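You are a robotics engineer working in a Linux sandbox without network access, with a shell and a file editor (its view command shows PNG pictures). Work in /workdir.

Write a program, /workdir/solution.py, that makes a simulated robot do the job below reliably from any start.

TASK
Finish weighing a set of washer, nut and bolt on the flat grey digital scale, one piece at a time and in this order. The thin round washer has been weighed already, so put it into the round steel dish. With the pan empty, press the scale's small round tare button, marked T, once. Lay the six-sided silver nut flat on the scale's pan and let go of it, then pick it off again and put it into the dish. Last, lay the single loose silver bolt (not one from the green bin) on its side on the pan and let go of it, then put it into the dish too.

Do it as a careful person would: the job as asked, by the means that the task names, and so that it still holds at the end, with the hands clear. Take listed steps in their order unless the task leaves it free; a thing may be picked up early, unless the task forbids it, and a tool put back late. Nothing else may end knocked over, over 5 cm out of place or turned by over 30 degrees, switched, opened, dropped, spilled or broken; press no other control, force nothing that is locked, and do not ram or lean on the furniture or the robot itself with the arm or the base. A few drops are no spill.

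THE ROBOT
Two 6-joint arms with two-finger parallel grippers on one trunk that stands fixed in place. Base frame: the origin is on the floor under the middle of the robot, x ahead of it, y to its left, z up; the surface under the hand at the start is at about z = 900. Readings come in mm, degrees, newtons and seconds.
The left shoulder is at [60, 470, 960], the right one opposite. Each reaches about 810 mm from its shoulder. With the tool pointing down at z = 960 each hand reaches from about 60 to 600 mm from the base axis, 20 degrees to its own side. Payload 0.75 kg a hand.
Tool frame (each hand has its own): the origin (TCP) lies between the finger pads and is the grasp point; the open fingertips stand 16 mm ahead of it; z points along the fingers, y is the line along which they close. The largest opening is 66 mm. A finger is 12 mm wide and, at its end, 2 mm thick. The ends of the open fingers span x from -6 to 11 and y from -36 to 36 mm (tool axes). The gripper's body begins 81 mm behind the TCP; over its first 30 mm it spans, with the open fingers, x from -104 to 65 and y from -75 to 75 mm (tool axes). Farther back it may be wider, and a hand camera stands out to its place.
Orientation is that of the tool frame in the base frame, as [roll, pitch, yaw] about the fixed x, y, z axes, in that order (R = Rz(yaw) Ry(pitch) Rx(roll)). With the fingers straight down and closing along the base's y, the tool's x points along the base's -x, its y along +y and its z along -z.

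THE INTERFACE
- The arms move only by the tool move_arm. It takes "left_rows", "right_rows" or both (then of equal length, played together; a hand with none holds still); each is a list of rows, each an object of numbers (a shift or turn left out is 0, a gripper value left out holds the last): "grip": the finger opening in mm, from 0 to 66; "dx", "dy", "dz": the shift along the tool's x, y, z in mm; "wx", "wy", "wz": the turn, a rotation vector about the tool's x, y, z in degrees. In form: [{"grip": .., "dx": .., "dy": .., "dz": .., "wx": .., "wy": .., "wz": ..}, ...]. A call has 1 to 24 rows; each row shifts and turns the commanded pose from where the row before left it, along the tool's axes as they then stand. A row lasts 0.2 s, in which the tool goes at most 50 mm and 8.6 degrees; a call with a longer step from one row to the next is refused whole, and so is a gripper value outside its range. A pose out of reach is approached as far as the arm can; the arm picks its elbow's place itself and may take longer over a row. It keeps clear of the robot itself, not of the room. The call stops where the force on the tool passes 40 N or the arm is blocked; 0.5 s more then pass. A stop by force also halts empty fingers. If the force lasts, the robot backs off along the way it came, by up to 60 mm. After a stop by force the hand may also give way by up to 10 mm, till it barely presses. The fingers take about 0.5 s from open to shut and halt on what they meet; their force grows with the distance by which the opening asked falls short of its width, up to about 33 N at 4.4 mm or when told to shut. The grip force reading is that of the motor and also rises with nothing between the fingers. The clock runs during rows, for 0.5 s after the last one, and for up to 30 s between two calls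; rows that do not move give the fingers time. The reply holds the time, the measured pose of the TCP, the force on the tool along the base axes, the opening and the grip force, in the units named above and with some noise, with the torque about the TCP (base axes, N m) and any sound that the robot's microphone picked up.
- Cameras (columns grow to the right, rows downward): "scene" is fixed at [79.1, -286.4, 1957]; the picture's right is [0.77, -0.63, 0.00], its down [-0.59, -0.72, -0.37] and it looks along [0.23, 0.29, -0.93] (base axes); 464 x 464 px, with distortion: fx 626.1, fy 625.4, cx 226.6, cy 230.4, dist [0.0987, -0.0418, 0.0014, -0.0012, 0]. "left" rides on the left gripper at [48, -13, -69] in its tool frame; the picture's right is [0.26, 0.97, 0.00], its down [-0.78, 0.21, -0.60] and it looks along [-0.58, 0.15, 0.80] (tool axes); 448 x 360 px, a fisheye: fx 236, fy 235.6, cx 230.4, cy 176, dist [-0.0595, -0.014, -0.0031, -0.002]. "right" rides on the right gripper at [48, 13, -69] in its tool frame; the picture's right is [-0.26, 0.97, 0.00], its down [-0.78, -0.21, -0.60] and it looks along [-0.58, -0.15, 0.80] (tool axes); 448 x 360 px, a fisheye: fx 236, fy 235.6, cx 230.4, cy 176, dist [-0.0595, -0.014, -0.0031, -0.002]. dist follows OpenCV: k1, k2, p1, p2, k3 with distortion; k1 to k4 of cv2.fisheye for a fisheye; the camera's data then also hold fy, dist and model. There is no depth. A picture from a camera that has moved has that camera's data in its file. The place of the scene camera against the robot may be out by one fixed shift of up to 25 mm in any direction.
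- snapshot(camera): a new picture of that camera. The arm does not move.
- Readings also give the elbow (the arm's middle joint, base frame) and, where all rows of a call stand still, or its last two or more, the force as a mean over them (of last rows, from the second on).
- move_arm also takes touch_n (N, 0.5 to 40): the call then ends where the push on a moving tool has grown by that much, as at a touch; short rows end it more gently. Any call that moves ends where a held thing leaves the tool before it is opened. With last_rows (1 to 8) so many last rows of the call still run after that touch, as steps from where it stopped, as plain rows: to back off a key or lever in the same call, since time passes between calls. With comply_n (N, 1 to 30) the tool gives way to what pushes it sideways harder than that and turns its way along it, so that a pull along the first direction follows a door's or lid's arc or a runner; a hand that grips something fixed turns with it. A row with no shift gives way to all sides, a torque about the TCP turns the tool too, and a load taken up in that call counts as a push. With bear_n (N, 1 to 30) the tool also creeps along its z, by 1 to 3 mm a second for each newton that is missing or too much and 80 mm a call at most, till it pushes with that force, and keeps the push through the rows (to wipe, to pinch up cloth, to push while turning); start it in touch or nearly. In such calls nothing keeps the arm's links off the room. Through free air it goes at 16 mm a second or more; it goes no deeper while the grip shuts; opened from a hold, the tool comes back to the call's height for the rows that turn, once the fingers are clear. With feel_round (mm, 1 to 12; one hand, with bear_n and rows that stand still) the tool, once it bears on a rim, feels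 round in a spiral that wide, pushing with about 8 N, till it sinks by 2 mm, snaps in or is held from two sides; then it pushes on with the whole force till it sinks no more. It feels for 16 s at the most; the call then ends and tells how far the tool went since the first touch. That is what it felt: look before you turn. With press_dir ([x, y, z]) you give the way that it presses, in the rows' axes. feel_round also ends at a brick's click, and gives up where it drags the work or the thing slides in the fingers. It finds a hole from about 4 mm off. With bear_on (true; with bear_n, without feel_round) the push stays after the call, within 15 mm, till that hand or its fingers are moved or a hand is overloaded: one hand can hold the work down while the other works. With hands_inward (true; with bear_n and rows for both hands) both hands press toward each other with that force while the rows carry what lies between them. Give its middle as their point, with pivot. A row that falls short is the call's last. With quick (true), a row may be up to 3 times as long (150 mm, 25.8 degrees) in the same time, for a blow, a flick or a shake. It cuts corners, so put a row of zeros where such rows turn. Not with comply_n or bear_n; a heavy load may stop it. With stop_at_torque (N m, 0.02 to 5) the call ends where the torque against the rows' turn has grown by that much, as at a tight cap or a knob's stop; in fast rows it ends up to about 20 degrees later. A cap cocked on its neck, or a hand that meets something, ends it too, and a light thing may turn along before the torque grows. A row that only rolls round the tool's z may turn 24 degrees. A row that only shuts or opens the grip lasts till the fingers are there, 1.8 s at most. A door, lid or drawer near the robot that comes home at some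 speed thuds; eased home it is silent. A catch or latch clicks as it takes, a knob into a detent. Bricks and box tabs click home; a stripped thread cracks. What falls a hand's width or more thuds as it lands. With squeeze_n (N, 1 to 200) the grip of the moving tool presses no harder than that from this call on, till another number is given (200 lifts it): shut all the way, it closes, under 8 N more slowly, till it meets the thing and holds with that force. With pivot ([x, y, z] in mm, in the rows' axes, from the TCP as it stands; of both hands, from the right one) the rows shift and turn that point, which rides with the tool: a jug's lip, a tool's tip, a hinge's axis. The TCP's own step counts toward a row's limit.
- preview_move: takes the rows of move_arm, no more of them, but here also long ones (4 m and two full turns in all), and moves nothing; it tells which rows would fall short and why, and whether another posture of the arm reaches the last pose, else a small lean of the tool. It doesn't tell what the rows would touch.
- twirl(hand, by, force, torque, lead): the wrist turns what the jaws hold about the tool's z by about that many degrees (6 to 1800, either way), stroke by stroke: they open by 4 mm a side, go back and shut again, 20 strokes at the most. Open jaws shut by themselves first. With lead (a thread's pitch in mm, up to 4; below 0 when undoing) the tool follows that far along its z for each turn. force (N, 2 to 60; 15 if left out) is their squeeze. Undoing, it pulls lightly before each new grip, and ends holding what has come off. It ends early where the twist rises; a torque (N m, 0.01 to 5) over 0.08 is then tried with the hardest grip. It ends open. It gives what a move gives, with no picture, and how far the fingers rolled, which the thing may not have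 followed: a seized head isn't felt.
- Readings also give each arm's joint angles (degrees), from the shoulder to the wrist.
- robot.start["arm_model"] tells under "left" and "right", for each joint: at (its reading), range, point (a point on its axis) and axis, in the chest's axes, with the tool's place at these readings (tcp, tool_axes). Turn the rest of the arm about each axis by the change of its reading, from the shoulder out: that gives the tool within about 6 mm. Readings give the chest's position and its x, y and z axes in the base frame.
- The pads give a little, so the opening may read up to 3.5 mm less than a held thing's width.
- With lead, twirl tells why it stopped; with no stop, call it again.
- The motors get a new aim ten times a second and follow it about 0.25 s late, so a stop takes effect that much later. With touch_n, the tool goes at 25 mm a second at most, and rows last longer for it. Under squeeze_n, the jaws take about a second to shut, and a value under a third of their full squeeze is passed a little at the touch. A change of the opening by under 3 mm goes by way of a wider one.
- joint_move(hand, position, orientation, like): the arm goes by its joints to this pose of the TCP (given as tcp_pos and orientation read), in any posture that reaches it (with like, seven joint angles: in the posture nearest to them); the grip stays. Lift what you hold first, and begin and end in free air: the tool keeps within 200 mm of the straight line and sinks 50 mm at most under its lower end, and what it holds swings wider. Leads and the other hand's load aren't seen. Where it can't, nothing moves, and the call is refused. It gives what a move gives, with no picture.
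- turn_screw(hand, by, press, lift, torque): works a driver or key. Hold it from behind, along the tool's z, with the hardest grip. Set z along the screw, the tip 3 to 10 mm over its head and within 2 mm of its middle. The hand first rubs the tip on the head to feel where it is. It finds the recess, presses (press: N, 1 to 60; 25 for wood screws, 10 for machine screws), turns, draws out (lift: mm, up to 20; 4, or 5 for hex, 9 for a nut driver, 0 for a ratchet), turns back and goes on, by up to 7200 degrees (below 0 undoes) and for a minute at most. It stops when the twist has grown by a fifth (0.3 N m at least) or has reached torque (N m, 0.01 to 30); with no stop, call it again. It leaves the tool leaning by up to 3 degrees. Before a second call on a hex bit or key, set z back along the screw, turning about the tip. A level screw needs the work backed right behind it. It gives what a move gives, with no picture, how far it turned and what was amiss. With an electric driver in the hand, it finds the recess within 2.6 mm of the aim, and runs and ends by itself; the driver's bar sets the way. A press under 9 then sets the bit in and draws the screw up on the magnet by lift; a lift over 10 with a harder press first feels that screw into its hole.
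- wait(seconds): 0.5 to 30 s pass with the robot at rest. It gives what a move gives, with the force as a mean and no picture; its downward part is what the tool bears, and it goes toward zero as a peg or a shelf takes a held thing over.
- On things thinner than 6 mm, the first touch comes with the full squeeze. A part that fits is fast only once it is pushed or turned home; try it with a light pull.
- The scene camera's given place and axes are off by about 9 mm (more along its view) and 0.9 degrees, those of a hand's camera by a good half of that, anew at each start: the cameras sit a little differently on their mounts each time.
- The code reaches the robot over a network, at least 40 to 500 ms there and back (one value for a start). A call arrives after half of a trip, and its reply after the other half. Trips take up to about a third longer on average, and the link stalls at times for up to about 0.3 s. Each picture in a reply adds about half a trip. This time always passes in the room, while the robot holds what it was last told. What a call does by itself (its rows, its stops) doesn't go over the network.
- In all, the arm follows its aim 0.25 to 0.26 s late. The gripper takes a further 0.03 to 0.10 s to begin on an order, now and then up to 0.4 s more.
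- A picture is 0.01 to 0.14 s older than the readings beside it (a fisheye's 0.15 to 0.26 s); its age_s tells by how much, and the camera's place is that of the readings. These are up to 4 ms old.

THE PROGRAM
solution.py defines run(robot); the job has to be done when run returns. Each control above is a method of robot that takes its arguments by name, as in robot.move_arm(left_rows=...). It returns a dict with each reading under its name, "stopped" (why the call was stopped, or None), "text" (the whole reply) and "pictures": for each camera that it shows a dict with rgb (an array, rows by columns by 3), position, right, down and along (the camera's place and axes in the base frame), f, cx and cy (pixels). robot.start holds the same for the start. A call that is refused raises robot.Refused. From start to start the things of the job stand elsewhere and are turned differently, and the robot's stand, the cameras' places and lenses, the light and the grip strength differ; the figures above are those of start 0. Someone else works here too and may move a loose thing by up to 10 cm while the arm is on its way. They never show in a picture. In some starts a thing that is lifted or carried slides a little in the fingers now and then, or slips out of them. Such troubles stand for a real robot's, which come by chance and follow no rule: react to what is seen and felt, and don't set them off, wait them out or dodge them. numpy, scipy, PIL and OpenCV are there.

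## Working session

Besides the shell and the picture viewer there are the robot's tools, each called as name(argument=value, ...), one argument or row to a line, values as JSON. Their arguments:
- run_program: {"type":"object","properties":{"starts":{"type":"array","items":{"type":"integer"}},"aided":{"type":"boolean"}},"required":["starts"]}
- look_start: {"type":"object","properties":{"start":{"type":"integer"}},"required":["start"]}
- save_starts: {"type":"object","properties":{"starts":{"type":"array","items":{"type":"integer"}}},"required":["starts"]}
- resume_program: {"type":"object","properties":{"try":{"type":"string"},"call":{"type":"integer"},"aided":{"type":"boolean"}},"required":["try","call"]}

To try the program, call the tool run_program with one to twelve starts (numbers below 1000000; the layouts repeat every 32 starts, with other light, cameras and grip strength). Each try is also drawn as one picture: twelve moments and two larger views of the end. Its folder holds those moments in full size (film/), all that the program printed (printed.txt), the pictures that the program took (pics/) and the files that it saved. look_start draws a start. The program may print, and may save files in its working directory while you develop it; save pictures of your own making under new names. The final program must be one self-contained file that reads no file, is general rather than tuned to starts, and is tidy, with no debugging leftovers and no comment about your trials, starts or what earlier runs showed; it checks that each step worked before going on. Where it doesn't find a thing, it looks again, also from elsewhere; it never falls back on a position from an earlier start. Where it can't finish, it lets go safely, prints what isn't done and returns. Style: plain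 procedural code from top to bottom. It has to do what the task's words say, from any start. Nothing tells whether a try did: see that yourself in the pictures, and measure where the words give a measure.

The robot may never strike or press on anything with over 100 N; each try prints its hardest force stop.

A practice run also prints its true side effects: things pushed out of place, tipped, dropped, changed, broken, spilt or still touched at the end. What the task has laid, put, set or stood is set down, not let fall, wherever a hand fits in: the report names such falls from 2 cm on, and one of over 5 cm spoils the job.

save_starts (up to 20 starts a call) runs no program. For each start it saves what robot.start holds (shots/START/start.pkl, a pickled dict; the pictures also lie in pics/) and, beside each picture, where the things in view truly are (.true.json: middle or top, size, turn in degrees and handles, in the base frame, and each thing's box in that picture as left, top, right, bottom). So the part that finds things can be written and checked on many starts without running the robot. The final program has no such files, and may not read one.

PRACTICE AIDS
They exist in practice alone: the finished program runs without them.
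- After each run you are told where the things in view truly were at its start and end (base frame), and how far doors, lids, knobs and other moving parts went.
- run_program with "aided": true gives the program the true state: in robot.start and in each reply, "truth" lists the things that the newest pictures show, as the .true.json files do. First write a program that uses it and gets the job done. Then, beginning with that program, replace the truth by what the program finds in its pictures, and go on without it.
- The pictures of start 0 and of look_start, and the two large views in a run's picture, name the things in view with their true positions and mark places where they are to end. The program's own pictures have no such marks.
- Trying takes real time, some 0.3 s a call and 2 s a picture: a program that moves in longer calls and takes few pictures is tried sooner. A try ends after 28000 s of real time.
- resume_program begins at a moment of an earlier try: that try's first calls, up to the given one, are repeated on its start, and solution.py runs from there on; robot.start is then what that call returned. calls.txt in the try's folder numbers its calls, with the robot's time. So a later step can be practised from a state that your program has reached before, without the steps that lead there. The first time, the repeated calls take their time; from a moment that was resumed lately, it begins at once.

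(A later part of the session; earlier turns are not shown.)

```bash
cd /workdir; cat src/40_plan.py src/50_act.py
```

```text
# ---------------------------------------------------------------- planning

def footprint(name, pose):
    """Middles and radii of the discs that a piece at [x, y, z, yaw] covers."""
    along, radii = np.array(PIECES[name]["discs"], float).T
    return pose[..., None, :3] + along[:, None] * way(pose[..., 3])[..., None, :], radii


def shortfall(gap, margin):
    """A cost that starts where a gap falls below the margin and is steep from touching on."""
    return (np.maximum(1 - gap / margin, 0) ** 2 * 6 + np.clip(-gap * 4, 0, 40)).sum(-1)


def strain(arm, stances):
    """Cost of coming near the end of a joint's range. With a straight elbow, friction reads as a large force."""
    q = stance_joints(arm, stances)
    over = np.stack([(56 if arm["sightings"] else 72) - q[:, 2], q[:, 2] - 140, np.abs(q[:, 3]) - 75,
                     35 - q[:, 4], q[:, 4] - 108, np.abs(q[:, 5]) - 140], -1)
    return ((np.maximum(over, 0) / [11, 6, 14, 10, 6, 12]) ** 4).sum(-1)


def hazard(cell, arm, stances, opening, skip=None):
    """Cost of stances, for strained joints and for the gripper's nearness to things."""
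    finger = FINGER_BALLS + [0, opening / 2, 0, 0]
    balls = np.vstack([finger, finger * [1, -1, 1, 1], BODY_BALLS])
    p, R = stance_pose(stances)
    spots, radii = p[:, None] + balls[:, :3] @ np.swapaxes(R, 1, 2), balls[:, 3]
    is_body = np.arange(len(balls)) >= 2 * len(finger)
    margin, z = np.where(is_body, 14.0, 7.0), spots[..., 2]

    def gap_to(beside, top):
        return np.hypot(np.maximum(beside, 0), np.maximum(z - top, 0)) - radii

    cost = strain(arm, stances) + shortfall(np.where(is_body, z - BENCH_Z - radii, 99), margin)
    may_hit = is_body | (stances[:, 2:3] < SCALE_Z - 4)
    cost += shortfall(np.where(may_hit, gap_to(beyond_scale(cell["scale"], spots), SCALE_Z + 2), 99), margin)
    wall = complex(RIM_RADIUS - FLOOR_RADIUS, RIM_Z - FLOOR_Z)
    from_foot = apart(spots, cell["dish"]) - FLOOR_RADIUS + 1j * (z - FLOOR_Z)
    cost += shortfall(np.abs(from_foot - np.clip((from_foot / wall).real, 0, 1) * wall) - radii - 1, margin)
    for name, pose in cell["pieces"].items():
        if name != skip:
            middles, sizes = footprint(name, pose)
            beside = (apart(spots[..., None, :], middles) - sizes).min(-1)
            cost += 0.3 * shortfall(gap_to(beside, pose[2] + PIECES[name]["height"]), margin / 2)
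    return cost + equipment_cost(cell, spots, radii)


def grasps(name, pose):
    """Stances that straddle a piece."""
    period = PIECES[name]["period"] or 15
    turns = grid(pose[3] + np.arange(0, 360, period), LEANS)
    return np.c_[np.tile(pose[:3], (len(turns), 1)), turns]


def berths(cell, name, goal):
    """Places [x, y, z, yaw] for a piece on the pan or in the dish, and their costs."""
    headings = np.arange(-135, 136, 15)
    if goal == "pan":
        poses = grid(np.arange(-54, 55, 18), np.arange(-48, 49, 16), [0], headings)
        cost = (apart(poses, 0 * UP) / 32) ** 2
        poses[:, :3] = on_scale(cell["scale"], poses[:, :3] + PAN_AT)
        middles, radii = footprint(name, poses)
        fits = (beyond_scale(cell["scale"], middles, PAN_AT, PAN_HALF) + radii).max(1) < -9
    else:
        poses = grid(np.arange(-24, 25, 6), np.arange(-24, 25, 6), [FLOOR_Z], headings)
        cost = (name != "bolt") * (1 - apart(poses, 0 * UP) / 24)
        poses[:, :2] += cell["dish"][:2]
        middles, radii = footprint(name, poses)
        fits = (apart(middles, cell["dish"]) + radii).max(1) < FLOOR_RADIUS - 4
    for other, pose in cell["pieces"].items():
        if other != name and apart(pose, poses[0]) < 150:
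            others, sizes = footprint(other, pose)
            gap = (apart(middles[:, :, None], others) - radii[:, None] - sizes).min((1, 2))
            cost = cost + 0.3 * shortfall(gap[:, None], 5.0) + (name == "nut") * np.clip(gap, 0, 30) / 15
    return poses[fits], cost[fits]


def awkward(arm, stances):
    """A mild preference for upright fingers that point away from the shoulder."""
    return (wrap(stances[:, 3] - outward(arm, stances)) / 60) ** 2 + (stances[:, 4] / 30) ** 2


def ready_arms(cell):
    arms = [arm for arm in cell["arms"] if arm["sightings"]]
    if not arms:
        raise Trouble("neither hand camera could be calibrated")
    return arms


def plan_landing(cell, arm, name, goal, leans):
    """For each lean, the best stance in which to set a piece down, and its cost."""
    poses, base_cost = berths(cell, name, goal)
    found, costs = [], []
    for lean in leans:
        stances = np.c_[poses, np.full(len(poses), lean)]
        cost = base_cost + awkward(arm, stances)
        best = np.argsort(cost + strain(arm, stances))[:400]
        stances = stances[best]
        cost = (cost[best] + hazard(cell, arm, stances, PIECES[name]["straddle"][1] + 3, name)
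                + strain(arm, lifted(stances)))
        found.append(stances[cost.argmin()])
        costs.append(cost.min())
    return np.array(found), np.array(costs)


def plan_transfer(cell, name, goal):
    """Choose the arm, the grasp and the opening that suit both the piece's place and its goal."""
    stances = grasps(name, cell["pieces"][name])
    options = []
    for arm in ready_arms(cell):
        landing = plan_landing(cell, arm, name, goal, LEANS)[1]
        cost = (landing + ((stances[:, 4:] - LEANS) / PIECES[name]["tilt"]) ** 2).min(1)
        cost += awkward(arm, stances) + strain(arm, lifted(stances)) + 1.0 * arm["parked"]
        cost += (np.maximum(stances[:, 4] - PIECES[name]["lean"], 0) / 7) ** 2
        cost += hazard(cell, arm, backed(stances, HIGH), 66.0, name)
        for failed in cell["failed"]:
            cost += 4.0 * (np.abs(wrap(stances[:, 3:] - failed[3:])).sum(1) + apart(stances, failed) < 25)
        for extra, opening in zip((0.0, 2.0), PIECES[name]["straddle"]):
            total = cost + extra + hazard(cell, arm, stances, opening, name)
            options.append((total.min(), arm, stances[total.argmin()], opening))
    return min(options, key=lambda option: option[0])[1:]


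def plan_press(cell, spot):
    """Choose the arm and the stance in which to press a spot with shut fingers."""
    stances = grasps("washer", np.r_[spot, 0.0])
    options = []
    for arm in ready_arms(cell):
        cost = (awkward(arm, stances) + hazard(cell, arm, stances, 0.0) + 1.0 * arm["parked"]
                + hazard(cell, arm, backed(stances, HIGH), 66.0) + (stances[:, 4] / 25) ** 2)
        options.append((cost.min(), arm, stances[cost.argmin()]))
    return min(options, key=lambda option: option[0])[1:]


def plan_route(cell, arm, a, b, opening):
    """Stops from stance a to stance b: straight, or by way of a point off that line."""
    middle = between(arm, a, b, [0.5])[0]
    detours = [np.zeros(5)] + [np.r_[reach * way(heading)[:2], 0, 0, 0]
                               for reach in (50, 110) for heading in range(0, 360, 45)]
    best = np.inf, None
    for detour in detours:
        via = middle + detour
        via[3] += outward(arm, via) - outward(arm, middle)
        path = np.vstack([between(arm, *leg, np.linspace(0, 1, 12)) for leg in ((a, via), (via, b))])
        cost = hazard(cell, arm, path, opening, arm["holds"]).mean() + (apart(a, via) + apart(via, b)) / 100
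        if arm["holds"] and min(apart(a, cell["dish"]), apart(b, cell["dish"])) > RIM_RADIUS:
            cost += 3.0 * (apart(path, cell["dish"]).min() < RIM_RADIUS + 15)
        if cost < best[0] - 0.1:
            best = cost, [via, b] if detour.any() else [b]
    return best[1]


# ---------------------------------------------------------------- moving about

def travel(cell, arm, goal, grip=None):
    """Rise, cross over and come down. A held piece is carried low, so that a slip does no harm."""
    height = CARRY_Z if arm["holds"] else CRUISE_Z
    start, end = stance_now(arm), np.array(goal, float)
    if apart(start, end) < 60 and min(start[2], end[2]) > CARRY_Z - 5:
        glide(cell, arm, goal, pace=20.0, grip=grip)
        return
    start[2], end[2] = max(start[2], height - 3), max(end[2], height)
    if not arm["holds"]:
        start, end = eased(arm, start, 45.0), eased(arm, end, 45.0)
    stops = plan_route(cell, arm, start, end, grip or arm["opening"])
    glide(cell, arm, start, *stops, goal, pace=22.0 if arm["holds"] else 40.0, grip=grip)


def park(cell, arm):
    """Take a hand out to its own side, clear of the work and of the scene camera's view."""
    if not arm["parked"]:
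        heading = 18.0 * np.sign(arm["shoulder"][1])
        start = stance_now(arm)
        start = eased(arm, raised(start, max(CRUISE_Z + 25 - start[2], 0)), 45.0)
        goal = np.r_[(arm["shoulder"] + 300 * way(heading))[:2], BENCH_Z + 160, heading, 8.0]
        stops = plan_route(cell, arm, start, goal, 66.0) if "equipment" in cell else [goal]
        glide(cell, arm, start, *stops, pace=45.0, grip=66.0)
        arm["parked"] = True


def vantage(cell, arm, spot, height, swing=0.0):
    """A free stance from which the hand camera sees a spot, turned by about `swing` from the arm's line."""
    turns = grid(outward(arm, spot) + swing + np.arange(-40, 41, 10), LEANS, np.arange(0, 161, 20))
    stances = np.c_[np.tile(spot[:3] + height * UP, (len(turns), 1)), turns[:, :2]]
    stances[:, :3] -= way(turns[:, 0]) * (turns[:, 2] + height * np.tan(np.radians(turns[:, 1])))[:, None]
    cost = (hazard(cell, arm, stances, 66.0) + (wrap(turns[:, 0] - outward(arm, spot) - swing) / 20) ** 2
            + ((turns[:, 1] - 20) / 20) ** 2 + ((turns[:, 2] - 40) / 40) ** 2)
    return stances[cost.argmin()]


def call_on(cell, arm):
    """Make room for this arm."""
    for other in cell["arms"]:
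        if other is not arm:
            park(cell, other)


def calibrate(cell, arm):
    """Look at the scale from several sides to learn where this hand and its camera really are."""
    call_on(cell, arm)
    shots = []
    for swing, height in ((0, 110), (35, 95), (-35, 95), (0, 75), (15, 140), (-15, 140)):
        travel(cell, arm, vantage(cell, arm, on_scale(cell["scale"], 0 * UP), height, swing), grip=66.0)
        shots.append((hand_view(cell, arm), arm["q"]))
        views = [view for view, _ in shots]
        if len(shots) >= 3 and (calibrate_mount(arm, views) or any(calibrate_mount(arm, [view]) for view in views)):
            if calibrate_joints(cell, arm, shots):
                return


# ---------------------------------------------------------------- looking for things

def locate_scale(cell):
    """Find the scale in the scene picture, which also corrects that camera, or else with a hand camera."""
    yaws = np.arange(0, 360, 4)
    view = scene_view(cell)
    slack = [1, 0.1, 30, 10] if "scale" in cell else [8, 0.4, 30, 10]
    view, scale, edges = fit_scale(view, seek_scale(view, WORK_MIDDLE, [150, 350], yaws)[1], slack, (5, 3, 2))
    if len(edges["uv"]) >= 90:
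        cell["scale"], cell["overhead"] = scale, (view["place"], view["axes"])
        return
    for arm in cell["arms"]:
        for side in (0.3, 0.0):
            stance = np.r_[WORK_MIDDLE[0] - 110, side * arm["shoulder"][1], BENCH_Z + 190, 0.0, 20.0]
            stance[3] = 0.6 * outward(arm, stance)
            glide(cell, arm, stance, pace=40.0)
            view = hand_view(cell, arm)
            guess = seek_scale(view, WORK_MIDDLE, [150, 250], yaws)[1]
            _, scale, edges = fit_scale(view, guess, [15, 4, 30, 10], (12, 8, 4, 2))
            if len(edges["uv"]) >= 90:
                park(cell, arm)
                cell["scale"] = scale
                return
        park(cell, arm)
    raise Trouble("the scale wasn't found")


def glance(cell, name, spot, height, swing=0.0):
    """Look for a thing round a spot, with the hand that gets there more easily. Gives its pose or None."""
    options = []
    for arm in ready_arms(cell):
        stance = vantage(cell, arm, np.r_[spot[:2], BENCH_Z + 10], height, swing)
        options.append((hazard(cell, arm, stance[None], 66.0)[0] + 3.0 * arm["parked"], arm, stance))
    cost, arm, stance = min(options, key=lambda option: option[0])
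    if cost > 25:
        return None
    call_on(cell, arm)
    travel(cell, arm, stance, grip=66.0)
    return find(cell, look(cell, arm), name, spot, 140.0)


def search(cell, name, last):
    """Look for a thing round its last place, then where the scene camera suggests, then all over the bench."""
    for height, swing in ((70, 0), (100, 45)):
        pose = glance(cell, name, last, height, swing)
        if pose is not None:
            return pose
    for arm in cell["arms"]:
        park(cell, arm)
    hints = sight_from_afar(cell, scene_view(cell), name, cell["scale"], 450.0)
    hints.sort(key=lambda hint: 0.001 * max(apart(hint[1], last), 110) - hint[0])
    sweep = grid(cell["scale"][0] + np.array([-160, -40]), cell["scale"][1] + np.arange(-360, 361, 120), [BENCH_Z])
    for spot in [pose for _, pose in hints[:3]] + list(sweep[np.argsort(apart(sweep, last))]):
        pose = glance(cell, name, spot, 75, -15)
        if pose is not None:
            return pose
    raise Trouble("the %s wasn't found" % name)


def survey(cell):
    """With both hands out of the way, map the scale, the dish, the pieces not yet seen, and the rest."""
    for arm in cell["arms"]:
        park(cell, arm)
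    locate_scale(cell)
    view, pan = scene_view(cell), on_scale(cell["scale"], PAN_AT)
    cell["front"] = bench_front(cell, view)
    hints = sight_from_afar(cell, view, "dish", pan, 400.0)
    dish_is_clear = bool(hints) and hints[0][0] > 0.32
    cell["dish"] = hints[0][1][:3] if dish_is_clear else np.r_[pan[0] - 170, pan[1], BENCH_Z]
    map_equipment(cell, view)
    for name, reach in (("washer", 100.0), ("bolt", 450.0), ("nut", 450.0)):
        if name not in cell["pieces"]:
            hints = sight_from_afar(cell, view, name, pan, reach)
            cell["pieces"][name] = hints[0][1] if hints else np.r_[pan, 0.0]
    for arm in cell["arms"]:
        if not arm["sightings"]:
            calibrate(cell, arm)
    if not dish_is_clear:
        cell["dish"] = search(cell, "dish", cell["dish"])[:3]
```

```bash
cd /workdir; cat src/60_job.py; ls runs | tail -20; cat runs/017_start135/notes.txt 2>/dev/null || ls runs/*135*
```

```text
# ---------------------------------------------------------------- the steps of the job

def aligned(grasp, name, pose):
    """The grasp, shifted and turned onto a piece's new pose."""
    period = PIECES[name]["period"]
    return np.r_[pose[:3], grasp[3] + (wrap(pose[3] - grasp[3], period) if period else 0.0), grasp[4]]


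def home_in(cell, arm, name, grasp, opening):
    """Come down over a piece by sight. Gives the grasp, or None if a new plan is needed."""
    for height in (HIGH, LOW, LOW, LOW):
        pose = find(cell, look(cell, arm), name, grasp, 130.0 if height == HIGH else 40.0)
        if pose is None and height == HIGH:
            cell["pieces"][name] = search(cell, name, cell["pieces"][name])
        if pose is None:
            cell["failed"].append(grasp)
            return None
        cell["pieces"][name] = pose
        before, grasp = grasp, aligned(grasp, name, pose)
        shift, twist = np.linalg.norm(grasp[:3] - before[:3]), abs(grasp[3] - before[3])
        if shift > 15 or twist > 15:
            return None
        if height == LOW and shift < 3 and twist < 8:
            break
        glide(cell, arm, backed(grasp, LOW), pace=15.0, grip=opening)
        settle(cell, arm, backed(grasp, LOW), within=3.0)
    return grasp


def pick_up(cell, arm, name, grasp, opening):
    """Grasp a piece and lift it. Tells whether it is held."""
    call_on(cell, arm)
    travel(cell, arm, backed(grasp, HIGH), grip=66.0)
    grasp = home_in(cell, arm, name, grasp, opening)
    if grasp is None:
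        return False
    glide(cell, arm, raised(grasp, 6), grasp, pace=7.0, press=2.5)
    play(cell, arm, [{"grip": 0.0}], squeeze_n=PIECES[name]["squeeze"])
    if not holding(arm, name):
        cell["failed"].append(grasp)
        let_go(cell, arm, opening)
        return False
    arm["holds"], arm["grasp"] = name, grasp
    glide(cell, arm, raised(lifted(grasp), -4), pace=14.0)
    return True


def let_go(cell, arm, opening):
    """Open the fingers a little and draw them up and back."""
    arm["holds"] = None
    play(cell, arm, [{"grip": float(opening)}])
    here = stance_now(arm)
    foot = raised(here, ground(cell, here) - here[2])
    glide(cell, arm, raised(here, max(CARRY_Z - 4 - here[2], 0)), backed(foot, HIGH), pace=18.0)


def choose_landing(cell, arm, goal):
    """Where to set the held piece down, and the stance over that place.

    A change of lean dips one end of the piece, so both are raised by that much.
    """
    name, lean = arm["holds"], arm["grasp"][4]
    stances, costs = plan_landing(cell, arm, name, goal, LEANS)
    landing = stances[np.argmin(costs + ((LEANS - lean) / PIECES[name]["tilt"]) ** 2)]
    dip = np.sum(PIECES[name]["discs"][0]) * abs(np.sin(np.radians(landing[4] - lean)))
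    return raised(landing, dip), raised(lifted(landing), dip)


def approach_dish(cell, arm):
    """Carry the piece over the dish and see where that stands; failing that, draw aside for the scene camera."""
    for _ in range(3):
        over = choose_landing(cell, arm, "dish")[1]
        over[:2] = (cell["dish"] - 15 * way(over[3]))[:2]
        travel(cell, arm, over)
        pose = find(cell, look(cell, arm), "dish", cell["dish"], 130.0)
        if pose is None:
            break
        shift, cell["dish"] = apart(pose, cell["dish"]), pose[:3]
        if shift < 20:
            return
    travel(cell, arm, lifted(arm["grasp"]))
    hints = sight_from_afar(cell, scene_view(cell), "dish", cell["dish"], 150.0)
    if not hints or hints[0][0] < 0.3:
        raise Trouble("the dish wasn't found")
    cell["dish"] = hints[0][1][:3]


def approach_pan(cell, arm):
    """Carry the piece over the pan and see that the scale still stands there."""
    travel(cell, arm, choose_landing(cell, arm, "pan")[1])
    if look(cell, arm)["scale edges"] < 18:
        raise Trouble("the scale isn't where it was")


def lay_down(cell, arm, landing, over):
    """Lower the held piece and let go. The dish is light and would be dragged along, so it isn't pressed on."""
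    name = arm["holds"]
    if np.abs(wrap(stance_now(arm) - over)).max() > 5:
        travel(cell, arm, over)
    glide(cell, arm, raised(landing, 9), pace=10.0)
    if apart(landing, cell["dish"]) < RIM_RADIUS:
        glide(cell, arm, raised(landing, 2.5), pace=5.0)
    else:
        glide(cell, arm, landing, pace=5.0, press=0.5)
    cell["pieces"][name] = under_hand(cell, arm)
    let_go(cell, arm, PIECES[name]["straddle"][1] + 3)


def lies_at(cell, name, goal):
    middles, radii = footprint(name, cell["pieces"][name])
    if goal == "dish":
        return apart(middles, cell["dish"]).max() < RIM_RADIUS - 6
    return (beyond_scale(cell["scale"], middles, PAN_AT, PAN_HALF) + radii).max() < 0


def move_piece(cell, name, goal):
    """Bring a piece onto the pan or into the dish, and see that it lies there."""
    for _ in range(12):
        arm, grasp, opening = plan_transfer(cell, name, goal)
        try:
            if not pick_up(cell, arm, name, grasp, opening):
                continue
            (approach_pan if goal == "pan" else approach_dish)(cell, arm)
            lay_down(cell, arm, *choose_landing(cell, arm, goal))
            laid = True
        except Slip:
            let_go(cell, arm, PIECES[name]["straddle"][1])
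            laid = False
        except Trouble:
            cell["failed"].append(grasp)
            raise
        cell["robot"].wait(seconds=2.0 if goal == "pan" else 0.5)
        expected, view = cell["pieces"][name], look(cell, arm)
        dish = find(cell, view, "dish", cell["dish"], 30.0) if goal == "dish" else None
        if dish is not None:
            cell["dish"] = dish[:3]
        pose = find(cell, view, name, expected, 40.0 if laid else 130.0)
        if pose is None and laid and dish is not None:
            pose = expected
        cell["pieces"][name] = search(cell, name, expected) if pose is None else pose
        if lies_at(cell, name, goal):
            cell["failed"] = []
            return
    raise Trouble("the %s could not be brought to the %s" % (name, goal))


def press_tare(cell):
    """Press the tare button until it has clicked once."""
    for force in (6.0, 7.5, 9.0, 12.0):
        if cell["tared"]:
            return
        scale = cell["scale"]
        arm, stance = plan_press(cell, on_scale(scale, BUTTON_AT))
        call_on(cell, arm)
        travel(cell, arm, backed(stance, HIGH), grip=66.0)
        if look(cell, arm)["scale edges"] < 50:
            raise Trouble("the scale isn't where it was")
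        if cell["scale"] is not scale:
            continue
        glide(cell, arm, raised(stance, LOW), pace=15.0, grip=0.0)
        if look(cell, arm)["scale edges"] < 18 or cell["scale"] is not scale:
            continue
        settle(cell, arm, raised(stance, LOW), within=2.5)
        cell["clicks"] = 0
        try:
            glide(cell, arm, stance, pace=7.0, press=force)
            glide(cell, arm, raised(stance, 25), backed(stance, HIGH), pace=25.0)
        finally:
            cell["tared"] = cell["clicks"] > 0
    if not cell["tared"]:
        raise Trouble("the tare button didn't click")


def stand_down(cell):
    """Lay what a hand still holds back where it was taken from, and take both hands clear."""
    for arm in cell["arms"] * 2:
        try:
            if arm["holds"]:
                lay_down(cell, arm, arm["grasp"], lifted(arm["grasp"]))
            park(cell, arm)
        except (Trouble, cell["robot"].Refused) as trouble:
            print("While clearing the hands: %s." % trouble)


def run(robot):
    cell = dict(robot=robot, arms=[make_arm(robot.start, hand) for hand in HANDS], pieces={}, failed=[], clicks=0,
                tared=False, overhead=camera_pose(robot.start["pictures"]["scene"]))
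    steps = [("washer", "dish"), ("tare", "button"), ("nut", "pan"), ("nut", "dish"), ("bolt", "pan"), ("bolt", "dish")]
    for _ in range(4):
        try:
            survey(cell)
            while steps:
                if steps[0][0] == "tare":
                    press_tare(cell)
                else:
                    move_piece(cell, *steps[0])
                steps.pop(0)
        except (Trouble, robot.Refused) as trouble:
            print("Trouble: %s." % trouble)
            del cell["failed"][:-2]
        stand_down(cell)
        if not steps:
            print("Done: the washer, the nut and the bolt lie in the dish.")
            return
    print("Not done: %s." % ", ".join("press tare" if name == "tare" else "%s to the %s" % (name, goal)
                                      for name, goal in steps))
013_start77
013_start78
014_start101
014_start103
014_start104
014_start105
014_start106
014_start108
014_start97
014_start99
015_start97
016_start97
017_start106
017_start128
017_start129
017_start130
017_start132
017_start134
017_start135
017_start97
   8.9 locate_scale [527.9, -51.7, -0.5]
   8.9 sight_from_afar dish [(0.6, [373.0, -50.0, 900.0, 0.0]), (0.25, [385.0, -19.0, 900.0, 0.0])]
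   8.9 sight_from_afar washer [(0.65, [561.0, -13.0, 918.0, 0.0]), (0.11, [521.0, -149.0, 918.0, 0.0])]
   8.9 sight_from_afar bolt [(0.81, [423.0, 186.0, 900.0, 75.0]), (0.29, [367.0, -220.0, 900.0, 75.0])]
   8.9 sight_from_afar nut [(1.17, [365.0, -222.0, 900.0, 0.0]), (0.42, [578.0, -435.0, 900.0, 0.0])]
  53.5 calibrate left [-0.8, 0.2, 0.0, 1.9, -0.9, -0.1, -2.9, -3.2, -0.9] 4
  79.6 calibrate right [0.4, -0.2, 0.4, 0.3, 1.5, -0.0, 7.5, -4.0, -0.5] 4
  79.6 plan_transfer washer dish right [561.3, -12.7, 918.0, 45.0, 40.0] 40
  86.4 look #24 128
  86.4 find washer #24 in home_in washer d 5.1 [[0.83]]
  89.4 look #26 84
  89.4 find washer #26 in home_in washer NONE [[0.19], [0.19, 0.07]]
  89.4 pick_up washer again
  89.4 plan_transfer washer dish right [558.0, -16.5, 918.0, 45.0, 40.0] 40
  93.0 look #28 124
  93.0 find washer #28 in home_in washer d 0.2 [[0.85]]
  97.5 look #31 98
  97.5 find washer #31 in home_in washer NONE [[0.23], [0.23, 0.01]]
  97.5 pick_up washer again
  97.5 plan_transfer washer dish right [558.3, -16.5, 918.0, 15.0, 45.0] 40
 102.2 look #33 123
 102.2 find washer #33 in home_in washer d 0.6 [[0.52]]
 105.2 look #35 97
 105.2 find washer #35 in home_in washer d 0.5 [[0.5], [0.5, 0.04]]
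 114.0 pick_up washer held 22.7
 118.8 look #40 42
 118.8 find dish #40 in approach_dish d 1.3 [[0.69]]
 131.3 look #47 30
 131.3 find dish #47 in move_piece washer dish d 0.4 [[0.72]]
 131.3 find washer #47 in move_piece washer dish d 1.2 [[0.41], [0.41, 0.01]]
 131.3 move_piece washer dish done
 131.3 plan_press left [473.7, 34.8, 921.0, 315.0, 25.0]
 144.8 look #51 46
 151.1 locate_scale [528.0, -51.8, -0.5]
 151.1 sight_from_afar dish [(0.55, [373.0, -50.0, 900.0, 0.0]), (0.25, [385.0, -19.0, 900.0, 0.0])]
 151.1 plan_press left [473.8, 34.7, 921.0, 315.0, 25.0]
 161.5 look #57 82
 164.6 look #59 27
 168.0 SOUND 60 click
 170.4 plan_transfer nut pan right [365.3, -222.2, 900.0, 60.0, 25.0] 34
 181.5 look #64 101
 181.5 find nut #64 in home_in nut d 2.3 [[0.75]]
 181.5 pick_up nut again
 181.5 plan_transfer nut pan right [366.5, -224.0, 900.0, 34.1, 25.0] 34
 185.4 look #66 70
 185.4 find nut #66 in home_in nut d 0.6 [[0.66]]
 188.6 look #68 41
 188.6 find nut #68 in home_in nut d 0.4 [[0.61]]
 198.4 pick_up nut held 15.9
 203.6 look #73 71
 216.0 look #79 121
 216.0 find nut #79 in move_piece nut pan d 0.5 [[0.52]]
 216.0 move_piece nut pan done
 216.0 plan_transfer nut dish right [510.1, -69.6, 918.0, 27.4, 25.0] 34
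 218.9 look #81 126
 218.9 find nut #81 in home_in nut d 0.0 [[0.54]]
 222.3 look #83 59
 222.3 find nut #83 in home_in nut d 0.6 [[0.6]]
 230.6 pick_up nut held 15.7
 234.7 look #88 37
 234.7 find dish #88 in approach_dish d 1.9 [[0.72]]
 246.8 look #95 11
 246.8 find dish #95 in move_piece nut dish d 0.8 [[0.83]]
 246.8 find nut #95 in move_piece nut dish d 1.3 [[0.37], [0.37, 0.11]]
 246.8 move_piece nut dish done
 246.8 plan_transfer bolt pan left [422.8, 185.8, 900.0, 255.0, 35.0] 28
 262.5 look #99 13
 262.5 find bolt #99 in home_in bolt d 10.0 [[0.45]]
 265.8 look #101 0
 265.8 find bolt #101 in home_in bolt d 9.5 [[0.3], [0.3]]
 269.2 look #103 0
 269.2 find bolt #103 in home_in bolt d 5.6 [[0.37], [0.37]]
 272.4 look #105 0
 272.4 find bolt #105 in home_in bolt d 0.5 [[0.34], [0.38]]
 280.8 pick_up bolt held 8.5
 285.9 look #110 40
 299.4 look #116 75
 299.4 find bolt #116 in move_piece bolt pan d 7.2 [[0.46]]
 299.4 move_piece bolt pan done
 299.4 plan_transfer bolt dish left [487.7, -33.0, 918.0, 316.6, 40.0] 28
 302.5 look #118 104
 302.5 find bolt #118 in home_in bolt d 5.2 [[0.48]]
 305.9 look #120 50
 305.9 find bolt #120 in home_in bolt d 7.3 [[0.39], [0.39, 0.27]]
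 309.3 look #122 30
 309.3 find bolt #122 in home_in bolt d 10.2 [[0.39], [0.39, 0.26]]
 313.5 look #124 37
 313.5 find bolt #124 in home_in bolt d 11.2 [[0.43], [0.43, 0.32]]
 323.7 pick_up bolt held 8.6
 327.4 look #130 5
 327.4 find dish #130 in approach_dish d 0.4 [[0.75]]
 339.9 look #137 11
 339.9 find dish #137 in move_piece bolt dish d 1.7 [[0.66]]
 339.9 find bolt #137 in move_piece bolt dish d 3.7 [[0.4], [0.42, 0.4]]
 339.9 move_piece bolt dish done
```

```bash
cd /workdir/dev; cat fr.py; python3 fr.py 017_start135 24,26,31,35,51,57,101,103,120,122,124,118 1 4
```

```text
# fr.py run n1,n2,... [scale] : frames with finds drawn
from data import *
run=sys.argv[1];ns=[int(x) for x in sys.argv[2].split(',')];sc=float(sys.argv[3]) if len(sys.argv)>3 else 1.0
ims=[]
for name,r,k in load(run):
    if name=='snapshot' and k['n'] in ns:
        (cam,p),=r['pictures'].items();im=cv2.resize(p['rgb'],None,fx=sc,fy=sc,interpolation=cv2.INTER_CUBIC)
        for n,near,res,hits,c in k.get('finds',[]):
            v=dict(c,lens={x:p[x] for x in ("f","fy","cx","cy","dist","model")})
            P=lambda X:tuple(np.round((project(v,X)+.5)*sc-.5).astype(int))
            cv2.drawMarker(im,P(near[:3]),(255,255,0),cv2.MARKER_CROSS,8)
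            for s,q in (hits[-1] if hits else []):
                cv2.putText(im,'%.2f'%s,P(q[:3]+[0,0,22]),0,0.35,(255,0,255),1);cv2.circle(im,P(q[:3]),2,(255,0,255))
            if res is not None:
                for X in res[:3]+SHAPES[n]['edges'][:,:3]@turn(2,res[3]).T: cv2.circle(im,P(X),0,(255,0,0),-1)
        ims.append(label(im,'%d %s'%(k['n'],k['tag'])))
sheet(ims,'a',int(sys.argv[4]) if len(sys.argv)>4 else 3)
```

View /workdir/tmp/a.png

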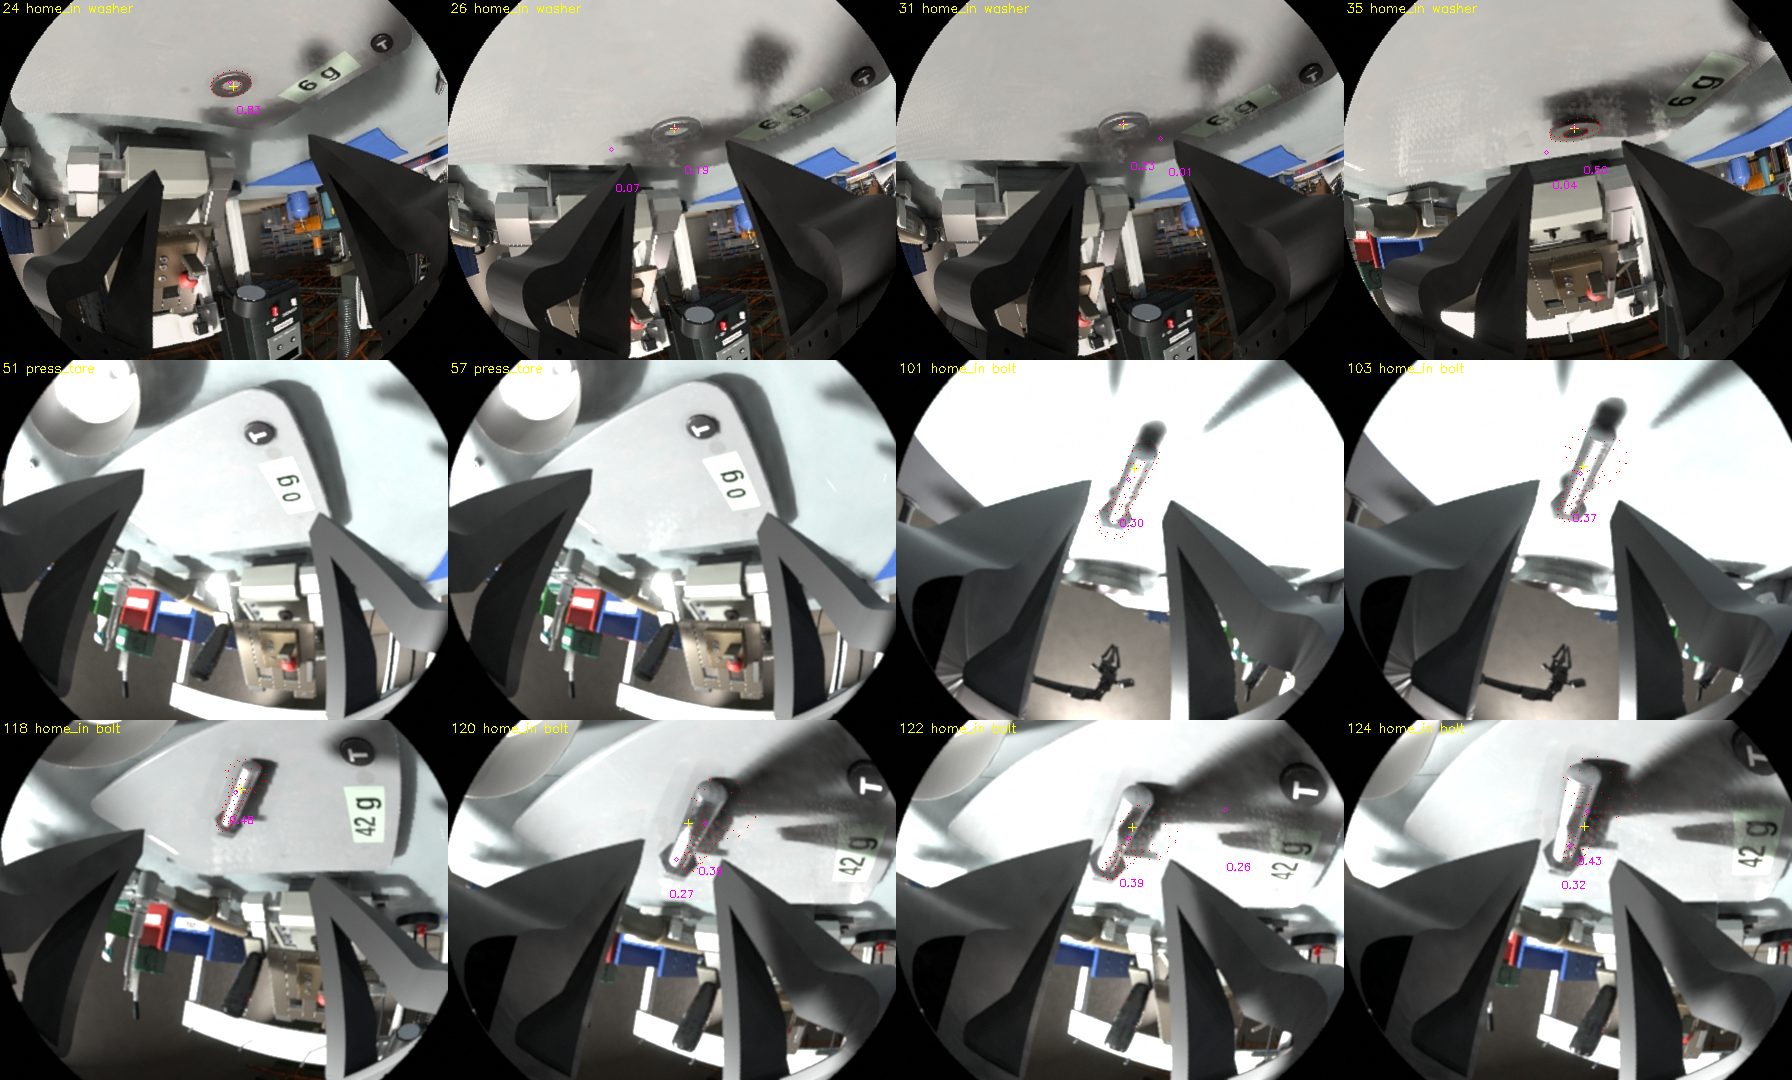

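```bash
cd /workdir/runs; grep -n -B3 -A3 "SLIP" 014_start*/notes.txt 017_start*/notes.txt 015_start*/notes.txt 016_start*/notes.txt | cut -c1-170 | head -120; grep -c SLIP 0*/notes.txt | grep -v ":0"
```

```text
014_start106/notes.txt-107- 348.1 find bolt #139 in home_in bolt d 1.1 [[0.62]]
014_start106/notes.txt-108- 355.2 pick_up bolt held 8.5
014_start106/notes.txt-109- 358.6 STOPPED 143 stopped in row 13 (right hand): the held thing left the tool; the commanded pose is now the measured one
014_start106/notes.txt:110: 360.3 SLIP approach_dish the bolt slipped from the fingers
014_start106/notes.txt-111- 364.9 look #148 39
014_start106/notes.txt-112- 364.9 find dish #148 in move_piece bolt dish d 2.9 [[0.48]]
014_start106/notes.txt-113- 364.9 find bolt #148 in move_piece bolt dish d 55.9 [[0.17], [0.55, 0.27]]
--
014_start99/notes.txt-12-  68.2 find washer #23 in home_in washer d 0.2 [[0.56]]
014_start99/notes.txt-13-  76.4 pick_up washer held 22.2
014_start99/notes.txt-14-  79.7 STOPPED 27 stopped in row 10 (right hand): the held thing left the tool; the commanded pose is now the measured one
014_start99/notes.txt:15:  81.6 SLIP approach_dish the washer slipped from the fingers
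014_start99/notes.txt-16-  87.3 look #32 57
014_start99/notes.txt-17-  87.3 find dish #32 in move_piece washer dish NONE [[], []]
014_start99/notes.txt-18-  87.3 find washer #32 in move_piece washer dish d 25.4 [[0.04], [0.68, 0.11]]
--
017_start106/notes.txt-11-  64.3 look #23 31
017_start106/notes.txt-12-  64.3 find washer #23 in home_in washer d 0.2 [[0.5]]
017_start106/notes.txt-13-  73.4 STOPPED 26 stopped in row 5 (right hand): the held thing left the tool; the commanded pose is now the measured one
017_start106/notes.txt:14:  75.2 SLIP pick_up washer the washer slipped from the fingers
017_start106/notes.txt-15-  80.2 look #31 56
017_start106/notes.txt-16-  80.2 find dish #31 in move_piece washer dish NONE [[], []]
017_start106/notes.txt-17-  80.2 find washer #31 in move_piece washer dish d 1.1 [[0.88]]
--
017_start106/notes.txt-59- 199.0 look #90 0
017_start106/notes.txt-60- 199.0 find bolt #90 in home_in bolt d 1.5 [[0.51]]
017_start106/notes.txt-61- 206.5 STOPPED 93 stopped in row 7 (right hand): the held thing left the tool; the commanded pose is now the measured one
017_start106/notes.txt:62: 208.3 SLIP pick_up bolt the bolt slipped from the fingers
017_start106/notes.txt-63- 214.3 look #98 0
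017_start106/notes.txt-64- 214.3 find bolt #98 in move_piece bolt pan d 5.1 [[0.48]]
017_start106/notes.txt-65- 214.3 plan_transfer bolt pan right [288.1, -21.1, 900.0, -4.2, 15.0] 28
--
017_start106/notes.txt-79- 252.3 find bolt #118 in home_in bolt d 0.0 [[0.55]]
017_start106/notes.txt-80- 259.7 pick_up bolt held 8.1
017_start106/notes.txt-81- 263.2 STOPPED 122 stopped in row 13 (right hand): the held thing left the tool; the commanded pose is now the measured one
017_start106/notes.txt:82: 264.9 SLIP approach_dish the bolt slipped from the fingers
017_start106/notes.txt-83- 269.5 look #127 17
017_start106/notes.txt-84- 269.5 find dish #127 in move_piece bolt dish d 1.6 [[0.63]]
017_start106/notes.txt-85- 269.5 find bolt #127 in move_piece bolt dish d 73.2 [[0.06], [0.42]]
--
017_start97/notes.txt-12-  57.3 find washer #23 in home_in washer d 0.8 [[0.77]]
017_start97/notes.txt-13-  64.6 pick_up washer held 22.7
017_start97/notes.txt-14-  67.7 STOPPED 27 stopped in row 12 (right hand): the held thing left the tool; the commanded pose is now the measured one
017_start97/notes.txt:15:  69.3 SLIP approach_dish the washer slipped from the fingers
017_start97/notes.txt-16-  74.3 look #32 131
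017_start97/notes.txt-17-  74.3 find dish #32 in move_piece washer dish NONE [[], []]
017_start97/notes.txt-18-  74.3 find washer #32 in move_piece washer dish NONE [[-0.03], [0.09, 0.08]]
--
017_start97/notes.txt-26-  85.3 find washer #39 in home_in washer d 0.5 [[0.55]]
017_start97/notes.txt-27-  93.5 pick_up washer held 22.4
017_start97/notes.txt-28-  97.7 STOPPED 43 stopped in row 17 (right hand): the held thing left the tool; the commanded pose is now the measured one
017_start97/notes.txt:29:  99.3 SLIP approach_dish the washer slipped from the fingers
017_start97/notes.txt-30- 104.3 look #48 14
017_start97/notes.txt-31- 104.3 find dish #48 in move_piece washer dish d 1.3 [[0.85]]
017_start97/notes.txt-32- 104.3 find washer #48 in move_piece washer dish d 24.4 [[0.04, 0.01], [0.4, 0.13]]
011_start2/notes.txt:1
012_start77/notes.txt:1
013_start75/notes.txt:1
014_start106/notes.txt:1
014_start99/notes.txt:1
017_start106/notes.txt:3
017_start97/notes.txt:2grep: 015_start*/notes.txt: No such file or directory
grep: 016_start*/notes.txt: No such file or directory
```

```bash
cd /workdir/dev; cat mv.py; python3 mv.py 017_start106 23 28; python3 mv.py 017_start106 90 95;  python3 mv.py 017_start106 118 124; python3 mv.py 017_start97 23 29; python3 mv.py 017_start97 39 45; cat ../runs/017_start97/printed.txt; cat ../runs/017_start106/printed.txt
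```

```text
from data import *
L=load(sys.argv[1]);a,b=int(sys.argv[2]),int(sys.argv[3])
for name,r,k in L[a:b+1]:
    if name!='move_arm': continue
    h=[x for x in k['args']][0][:-5]
    print(k['n'],k['tag'][:14],h[0],len(k['args'][h+'_rows']),np.round(r[h+'_tcp_pos']),np.round(r[h+'_orientation']),'q',np.round(r[h+'_joint angles']),'F',np.round(r[h+'_ft_force']),'goal',np.round(k['goal']) if 'goal' in k else '')
24 pick_up washer r 10 [ 486. -175.  934.] [-176.   24. -144.] q [36. 20.  0. 91. -6. 45.  5.] F [-1. -2.  8.] goal [ 494. -180.  918.   30.   25.]
25 pick_up washer r 3 [ 488. -176.  934.] [-176.   24. -144.] q [36. 20.  0. 91. -6. 45.  5.] F [-1. -3. 10.] goal 
26 pick_up washer r 5 [ 485. -177.  955.] [-177.   24. -145.] q [36. 18.  0. 89. -5. 49.  4.] F [3. 2. 3.] goal 
28 move_piece was r 3 [ 485. -177.  954.] [-177.   24. -145.] q [36. 18.  0. 89. -5. 49.  4.] F [3. 3. 2.] goal 
91 pick_up bolt r 9 [289. -17. 918.] [-177.   17.  179.] q [ 70.  31.   0.  75. -18.  72.  76.] F [0. 5. 6.] goal [292. -21. 900.  -5.  15.]
92 pick_up bolt r 3 [289. -17. 917.] [-177.   17.  179.] q [ 70.  31.   0.  75. -18.  72.  76.] F [-1. -3.  4.] goal 
93 pick_up bolt r 7 [291. -18. 956.] [-177.   17.  178.] q [ 70.  29.   0.  70. -17.  79.  74.] F [ -5. -17.  -5.] goal 
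95 move_piece bol r 3 [291. -17. 956.] [-178.   17.  178.] q [ 70.  29.   0.  70. -17.  78.  75.] F [ 0. -2. -1.] goal 
119 pick_up bolt r 9 [ 486. -117.  933.] [-177.   14. -132.] q [40. 32.  0. 69. -2. 65. -7.] F [ 5.  4. 10.] goal [ 492. -121.  918.   44.   15.]
120 pick_up bolt r 3 [ 487. -119.  933.] [-177.   14. -132.] q [40. 32.  0. 69. -2. 65. -7.] F [ 2.  1. 10.] goal 
121 pick_up bolt r 5 [ 486. -116.  953.] [-177.   13. -132.] q [40. 32.  0. 65. -2. 69. -7.] F [ -2.  -2. -10.] goal [ 492. -121.  938.   44.   15.]
122 approach_dish r 19 [ 341. -132.  960.] [-177.   15. -143.] q [53.  9.  0. 99. -8. 58. 20.] F [ -9. -11.  -5.] goal 
124 move_piece bol r 3 [ 343. -131.  961.] [-177.   15. -143.] q [53. 10.  0. 98. -8. 58. 20.] F [-6. -9. -2.] goal 
24 pick_up washer r 10 [528. -77. 938.] [-178.   35. -163.] q [ 46.  34.   0.  70. -24.  47.  40.] F [4. 5. 9.] goal [546. -73. 918.  15.  35.]
25 pick_up washer r 3 [528. -77. 938.] [-178.   35. -162.] q [ 46.  34.   0.  70. -24.  47.  40.] F [-7. -6.  4.] goal 
26 pick_up washer r 5 [528. -76. 958.] [-179.   35. -163.] q [ 46.  34.   0.  67. -22.  51.  38.] F [-0.  0. -8.] goal [546. -73. 938.  15.  35.]
27 approach_dish r 21 [416. -72. 966.] [-179.   32. -142.] q [ 51.  17.   0.  91. -13.  41.  21.] F [-11. -13.  -4.] goal 
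29 move_piece was r 3 [418. -72. 966.] [-179.   32. -142.] q [ 51.  17.   0.  91. -13.  41.  21.] F [3. 2. 2.] goal 
40 pick_up washer r 10 [496. -76. 937.] [-179.   25. -148.] q [44. 33.  0. 69. -8. 54. 16.] F [ 5.  6. 13.] goal [511. -73. 918.  30.  25.]
41 pick_up washer r 3 [496. -76. 937.] [-179.   25. -148.] q [44. 33.  0. 70. -8. 54. 16.] F [ 4.  5. 13.] goal 
42 pick_up washer r 5 [496. -77. 961.] [-179.   25. -148.] q [44. 32.  0. 66. -7. 58. 15.] F [ 1.  0. -8.] goal [511. -73. 938.  30.  25.]
43 approach_dish r 19 [306. -63. 964.] [-180.   20. -120.] q [59. 12.  0. 95.  0. 53. -1.] F [ -7. -10.  -4.] goal 
45 move_piece was r 3 [307. -63. 965.] [-180.   20. -120.] q [59. 12.  0. 95.  0. 53. -1.] F [2. 4. 2.] goal 
  67.7 STOPPED 27 stopped in row 12 (right hand): the held thing left the tool; the commanded pose is now the measured one
  69.3 SLIP approach_dish the washer slipped from the fingers
  74.3 find dish #32 in move_piece washer dish NONE [[], []]
  74.3 find washer #32 in move_piece washer dish NONE [[-0.03], [0.09, 0.08]]
  77.0 find washer #34 in search washer d 75.5 [[0.05], [0.83, 0.13]]
  77.0 search washer [510.1, -73.3, 918.0, 0.0]
  97.7 STOPPED 43 stopped in row 17 (right hand): the held thing left the tool; the commanded pose is now the measured one
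  99.3 SLIP approach_dish the washer slipped from the fingers
 104.3 find washer #48 in move_piece washer dish d 24.4 [[0.04, 0.01], [0.4, 0.13]]
Done: the washer, the nut and the bolt lie in the dish.
  73.4 STOPPED 26 stopped in row 5 (right hand): the held thing left the tool; the commanded pose is now the measured one
  75.2 SLIP pick_up washer the washer slipped from the fingers
  80.2 find dish #31 in move_piece washer dish NONE [[], []]
 206.5 STOPPED 93 stopped in row 7 (right hand): the held thing left the tool; the commanded pose is now the measured one
 208.3 SLIP pick_up bolt the bolt slipped from the fingers
 263.2 STOPPED 122 stopped in row 13 (right hand): the held thing left the tool; the commanded pose is now the measured one
 264.9 SLIP approach_dish the bolt slipped from the fingers
 269.5 find bolt #127 in move_piece bolt dish d 73.2 [[0.06], [0.42]]
Done: the washer, the nut and the bolt lie in the dish.
```

```bash
cd /workdir/runs; cat 017_start106/notes.txt | sed -n 55,100p | cut -c1-150; sed -n 98,116p 014_start106/notes.txt | cut -c1-150; head -3 017_start106/notes.txt; ls 017_start106 017_start106/film; cd ../dev; python3 fr.py 017_start106 23,31,90,98,107,118,127,129 1 4
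```

```text
 189.5 move_piece nut dish done
 189.5 plan_transfer bolt pan right [295.9, -14.8, 900.0, 0.0, 15.0] 28
 195.6 look #88 0
 195.6 find bolt #88 in home_in bolt d 7.7 [[0.55]]
 199.0 look #90 0
 199.0 find bolt #90 in home_in bolt d 1.5 [[0.51]]
 206.5 STOPPED 93 stopped in row 7 (right hand): the held thing left the tool; the commanded pose is now the measured one
 208.3 SLIP pick_up bolt the bolt slipped from the fingers
 214.3 look #98 0
 214.3 find bolt #98 in move_piece bolt pan d 5.1 [[0.48]]
 214.3 plan_transfer bolt pan right [288.1, -21.1, 900.0, -4.2, 15.0] 28
 217.1 look #100 117
 217.1 find bolt #100 in home_in bolt d 3.3 [[0.55]]
 221.9 look #103 0
 221.9 find bolt #103 in home_in bolt d 1.6 [[0.46]]
 229.5 pick_up bolt held 8.5
 234.6 look #108 56
 246.3 look #114 76
 246.3 find bolt #114 in move_piece bolt pan d 1.5 [[0.75]]
 246.3 move_piece bolt pan done
 246.3 plan_transfer bolt dish right [490.3, -121.6, 918.0, 45.0, 15.0] 28
 249.2 look #116 100
 249.2 find bolt #116 in home_in bolt d 1.7 [[0.73]]
 252.3 look #118 55
 252.3 find bolt #118 in home_in bolt d 0.0 [[0.55]]
 259.7 pick_up bolt held 8.1
 263.2 STOPPED 122 stopped in row 13 (right hand): the held thing left the tool; the commanded pose is now the measured one
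 264.9 SLIP approach_dish the bolt slipped from the fingers
 269.5 look #127 17
 269.5 find dish #127 in move_piece bolt dish d 1.6 [[0.63]]
 269.5 find bolt #127 in move_piece bolt dish d 73.2 [[0.06], [0.42]]
 269.5 plan_transfer bolt dish right [417.7, -121.3, 918.0, 15.0, 5.0] 28
 276.2 look #129 86
 276.2 find bolt #129 in home_in bolt d 15.7 [[0.51]]
 276.2 pick_up bolt again
 276.2 plan_transfer bolt dish right [403.4, -127.8, 918.0, 31.6, 5.0] 28
 279.6 look #131 111
 279.6 find bolt #131 in home_in bolt d 7.0 [[0.46]]
 283.0 look #133 43
 283.0 find bolt #133 in home_in bolt d 6.7 [[0.58]]
 285.7 look #135 43
 285.7 find bolt #135 in home_in bolt d 0.6 [[0.61]]
 293.0 pick_up bolt held 8.5
 296.3 look #140 7
 296.3 find dish #140 in approach_dish d 0.8 [[0.67]]
 307.2 look #147 18
 323.0 pick_up bolt held 8.1
 328.5 look #128 50
 340.1 look #134 66
 340.1 find bolt #134 in move_piece bolt pan d 1.2 [[0.71]]
 340.1 move_piece bolt pan done
 340.1 plan_transfer bolt dish right [471.1, -121.9, 918.0, 45.0, 15.0] 28
 343.2 look #136 112
 343.2 find bolt #136 in home_in bolt d 2.2 [[0.72]]
 348.1 look #139 53
 348.1 find bolt #139 in home_in bolt d 1.1 [[0.62]]
 355.2 pick_up bolt held 8.5
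 358.6 STOPPED 143 stopped in row 13 (right hand): the held thing left the tool; the commanded pose is now the measured one
 360.3 SLIP approach_dish the bolt slipped from the fingers
 364.9 look #148 39
 364.9 find dish #148 in move_piece bolt dish d 2.9 [[0.48]]
 364.9 find bolt #148 in move_piece bolt dish d 55.9 [[0.17], [0.55, 0.27]]
 364.9 plan_transfer bolt dish right [407.8, -135.2, 918.0, 58.4, 15.0] 28
 371.5 look #150 158
 371.5 find bolt #150 in home_in bolt d 1.9 [[0.66]]
   8.7 locate_scale [488.4, -105.3, 0.1]
   8.7 sight_from_afar dish [(0.67, [316.0, -132.0, 900.0, 0.0]), (0.11, [330.0, -98.0, 900.0, 0.0])]
   8.7 sight_from_afar washer [(0.72, [495.0, -182.0, 918.0, 0.0]), (0.02, [531.0, -100.0, 918.0, 0.0])]
017_start106:
calls.txt
film
film.png
log.pkl
notes.txt
pics
printed.txt
solution.py

017_start106/film:
00_0s.png
01_10s.png
02_45s.png
03_68s.png
04_86s.png
05_105s.png
06_135s.png
07_162s.png
08_196s.png
09_235s.png
10_296s.png
11_314s.png
```

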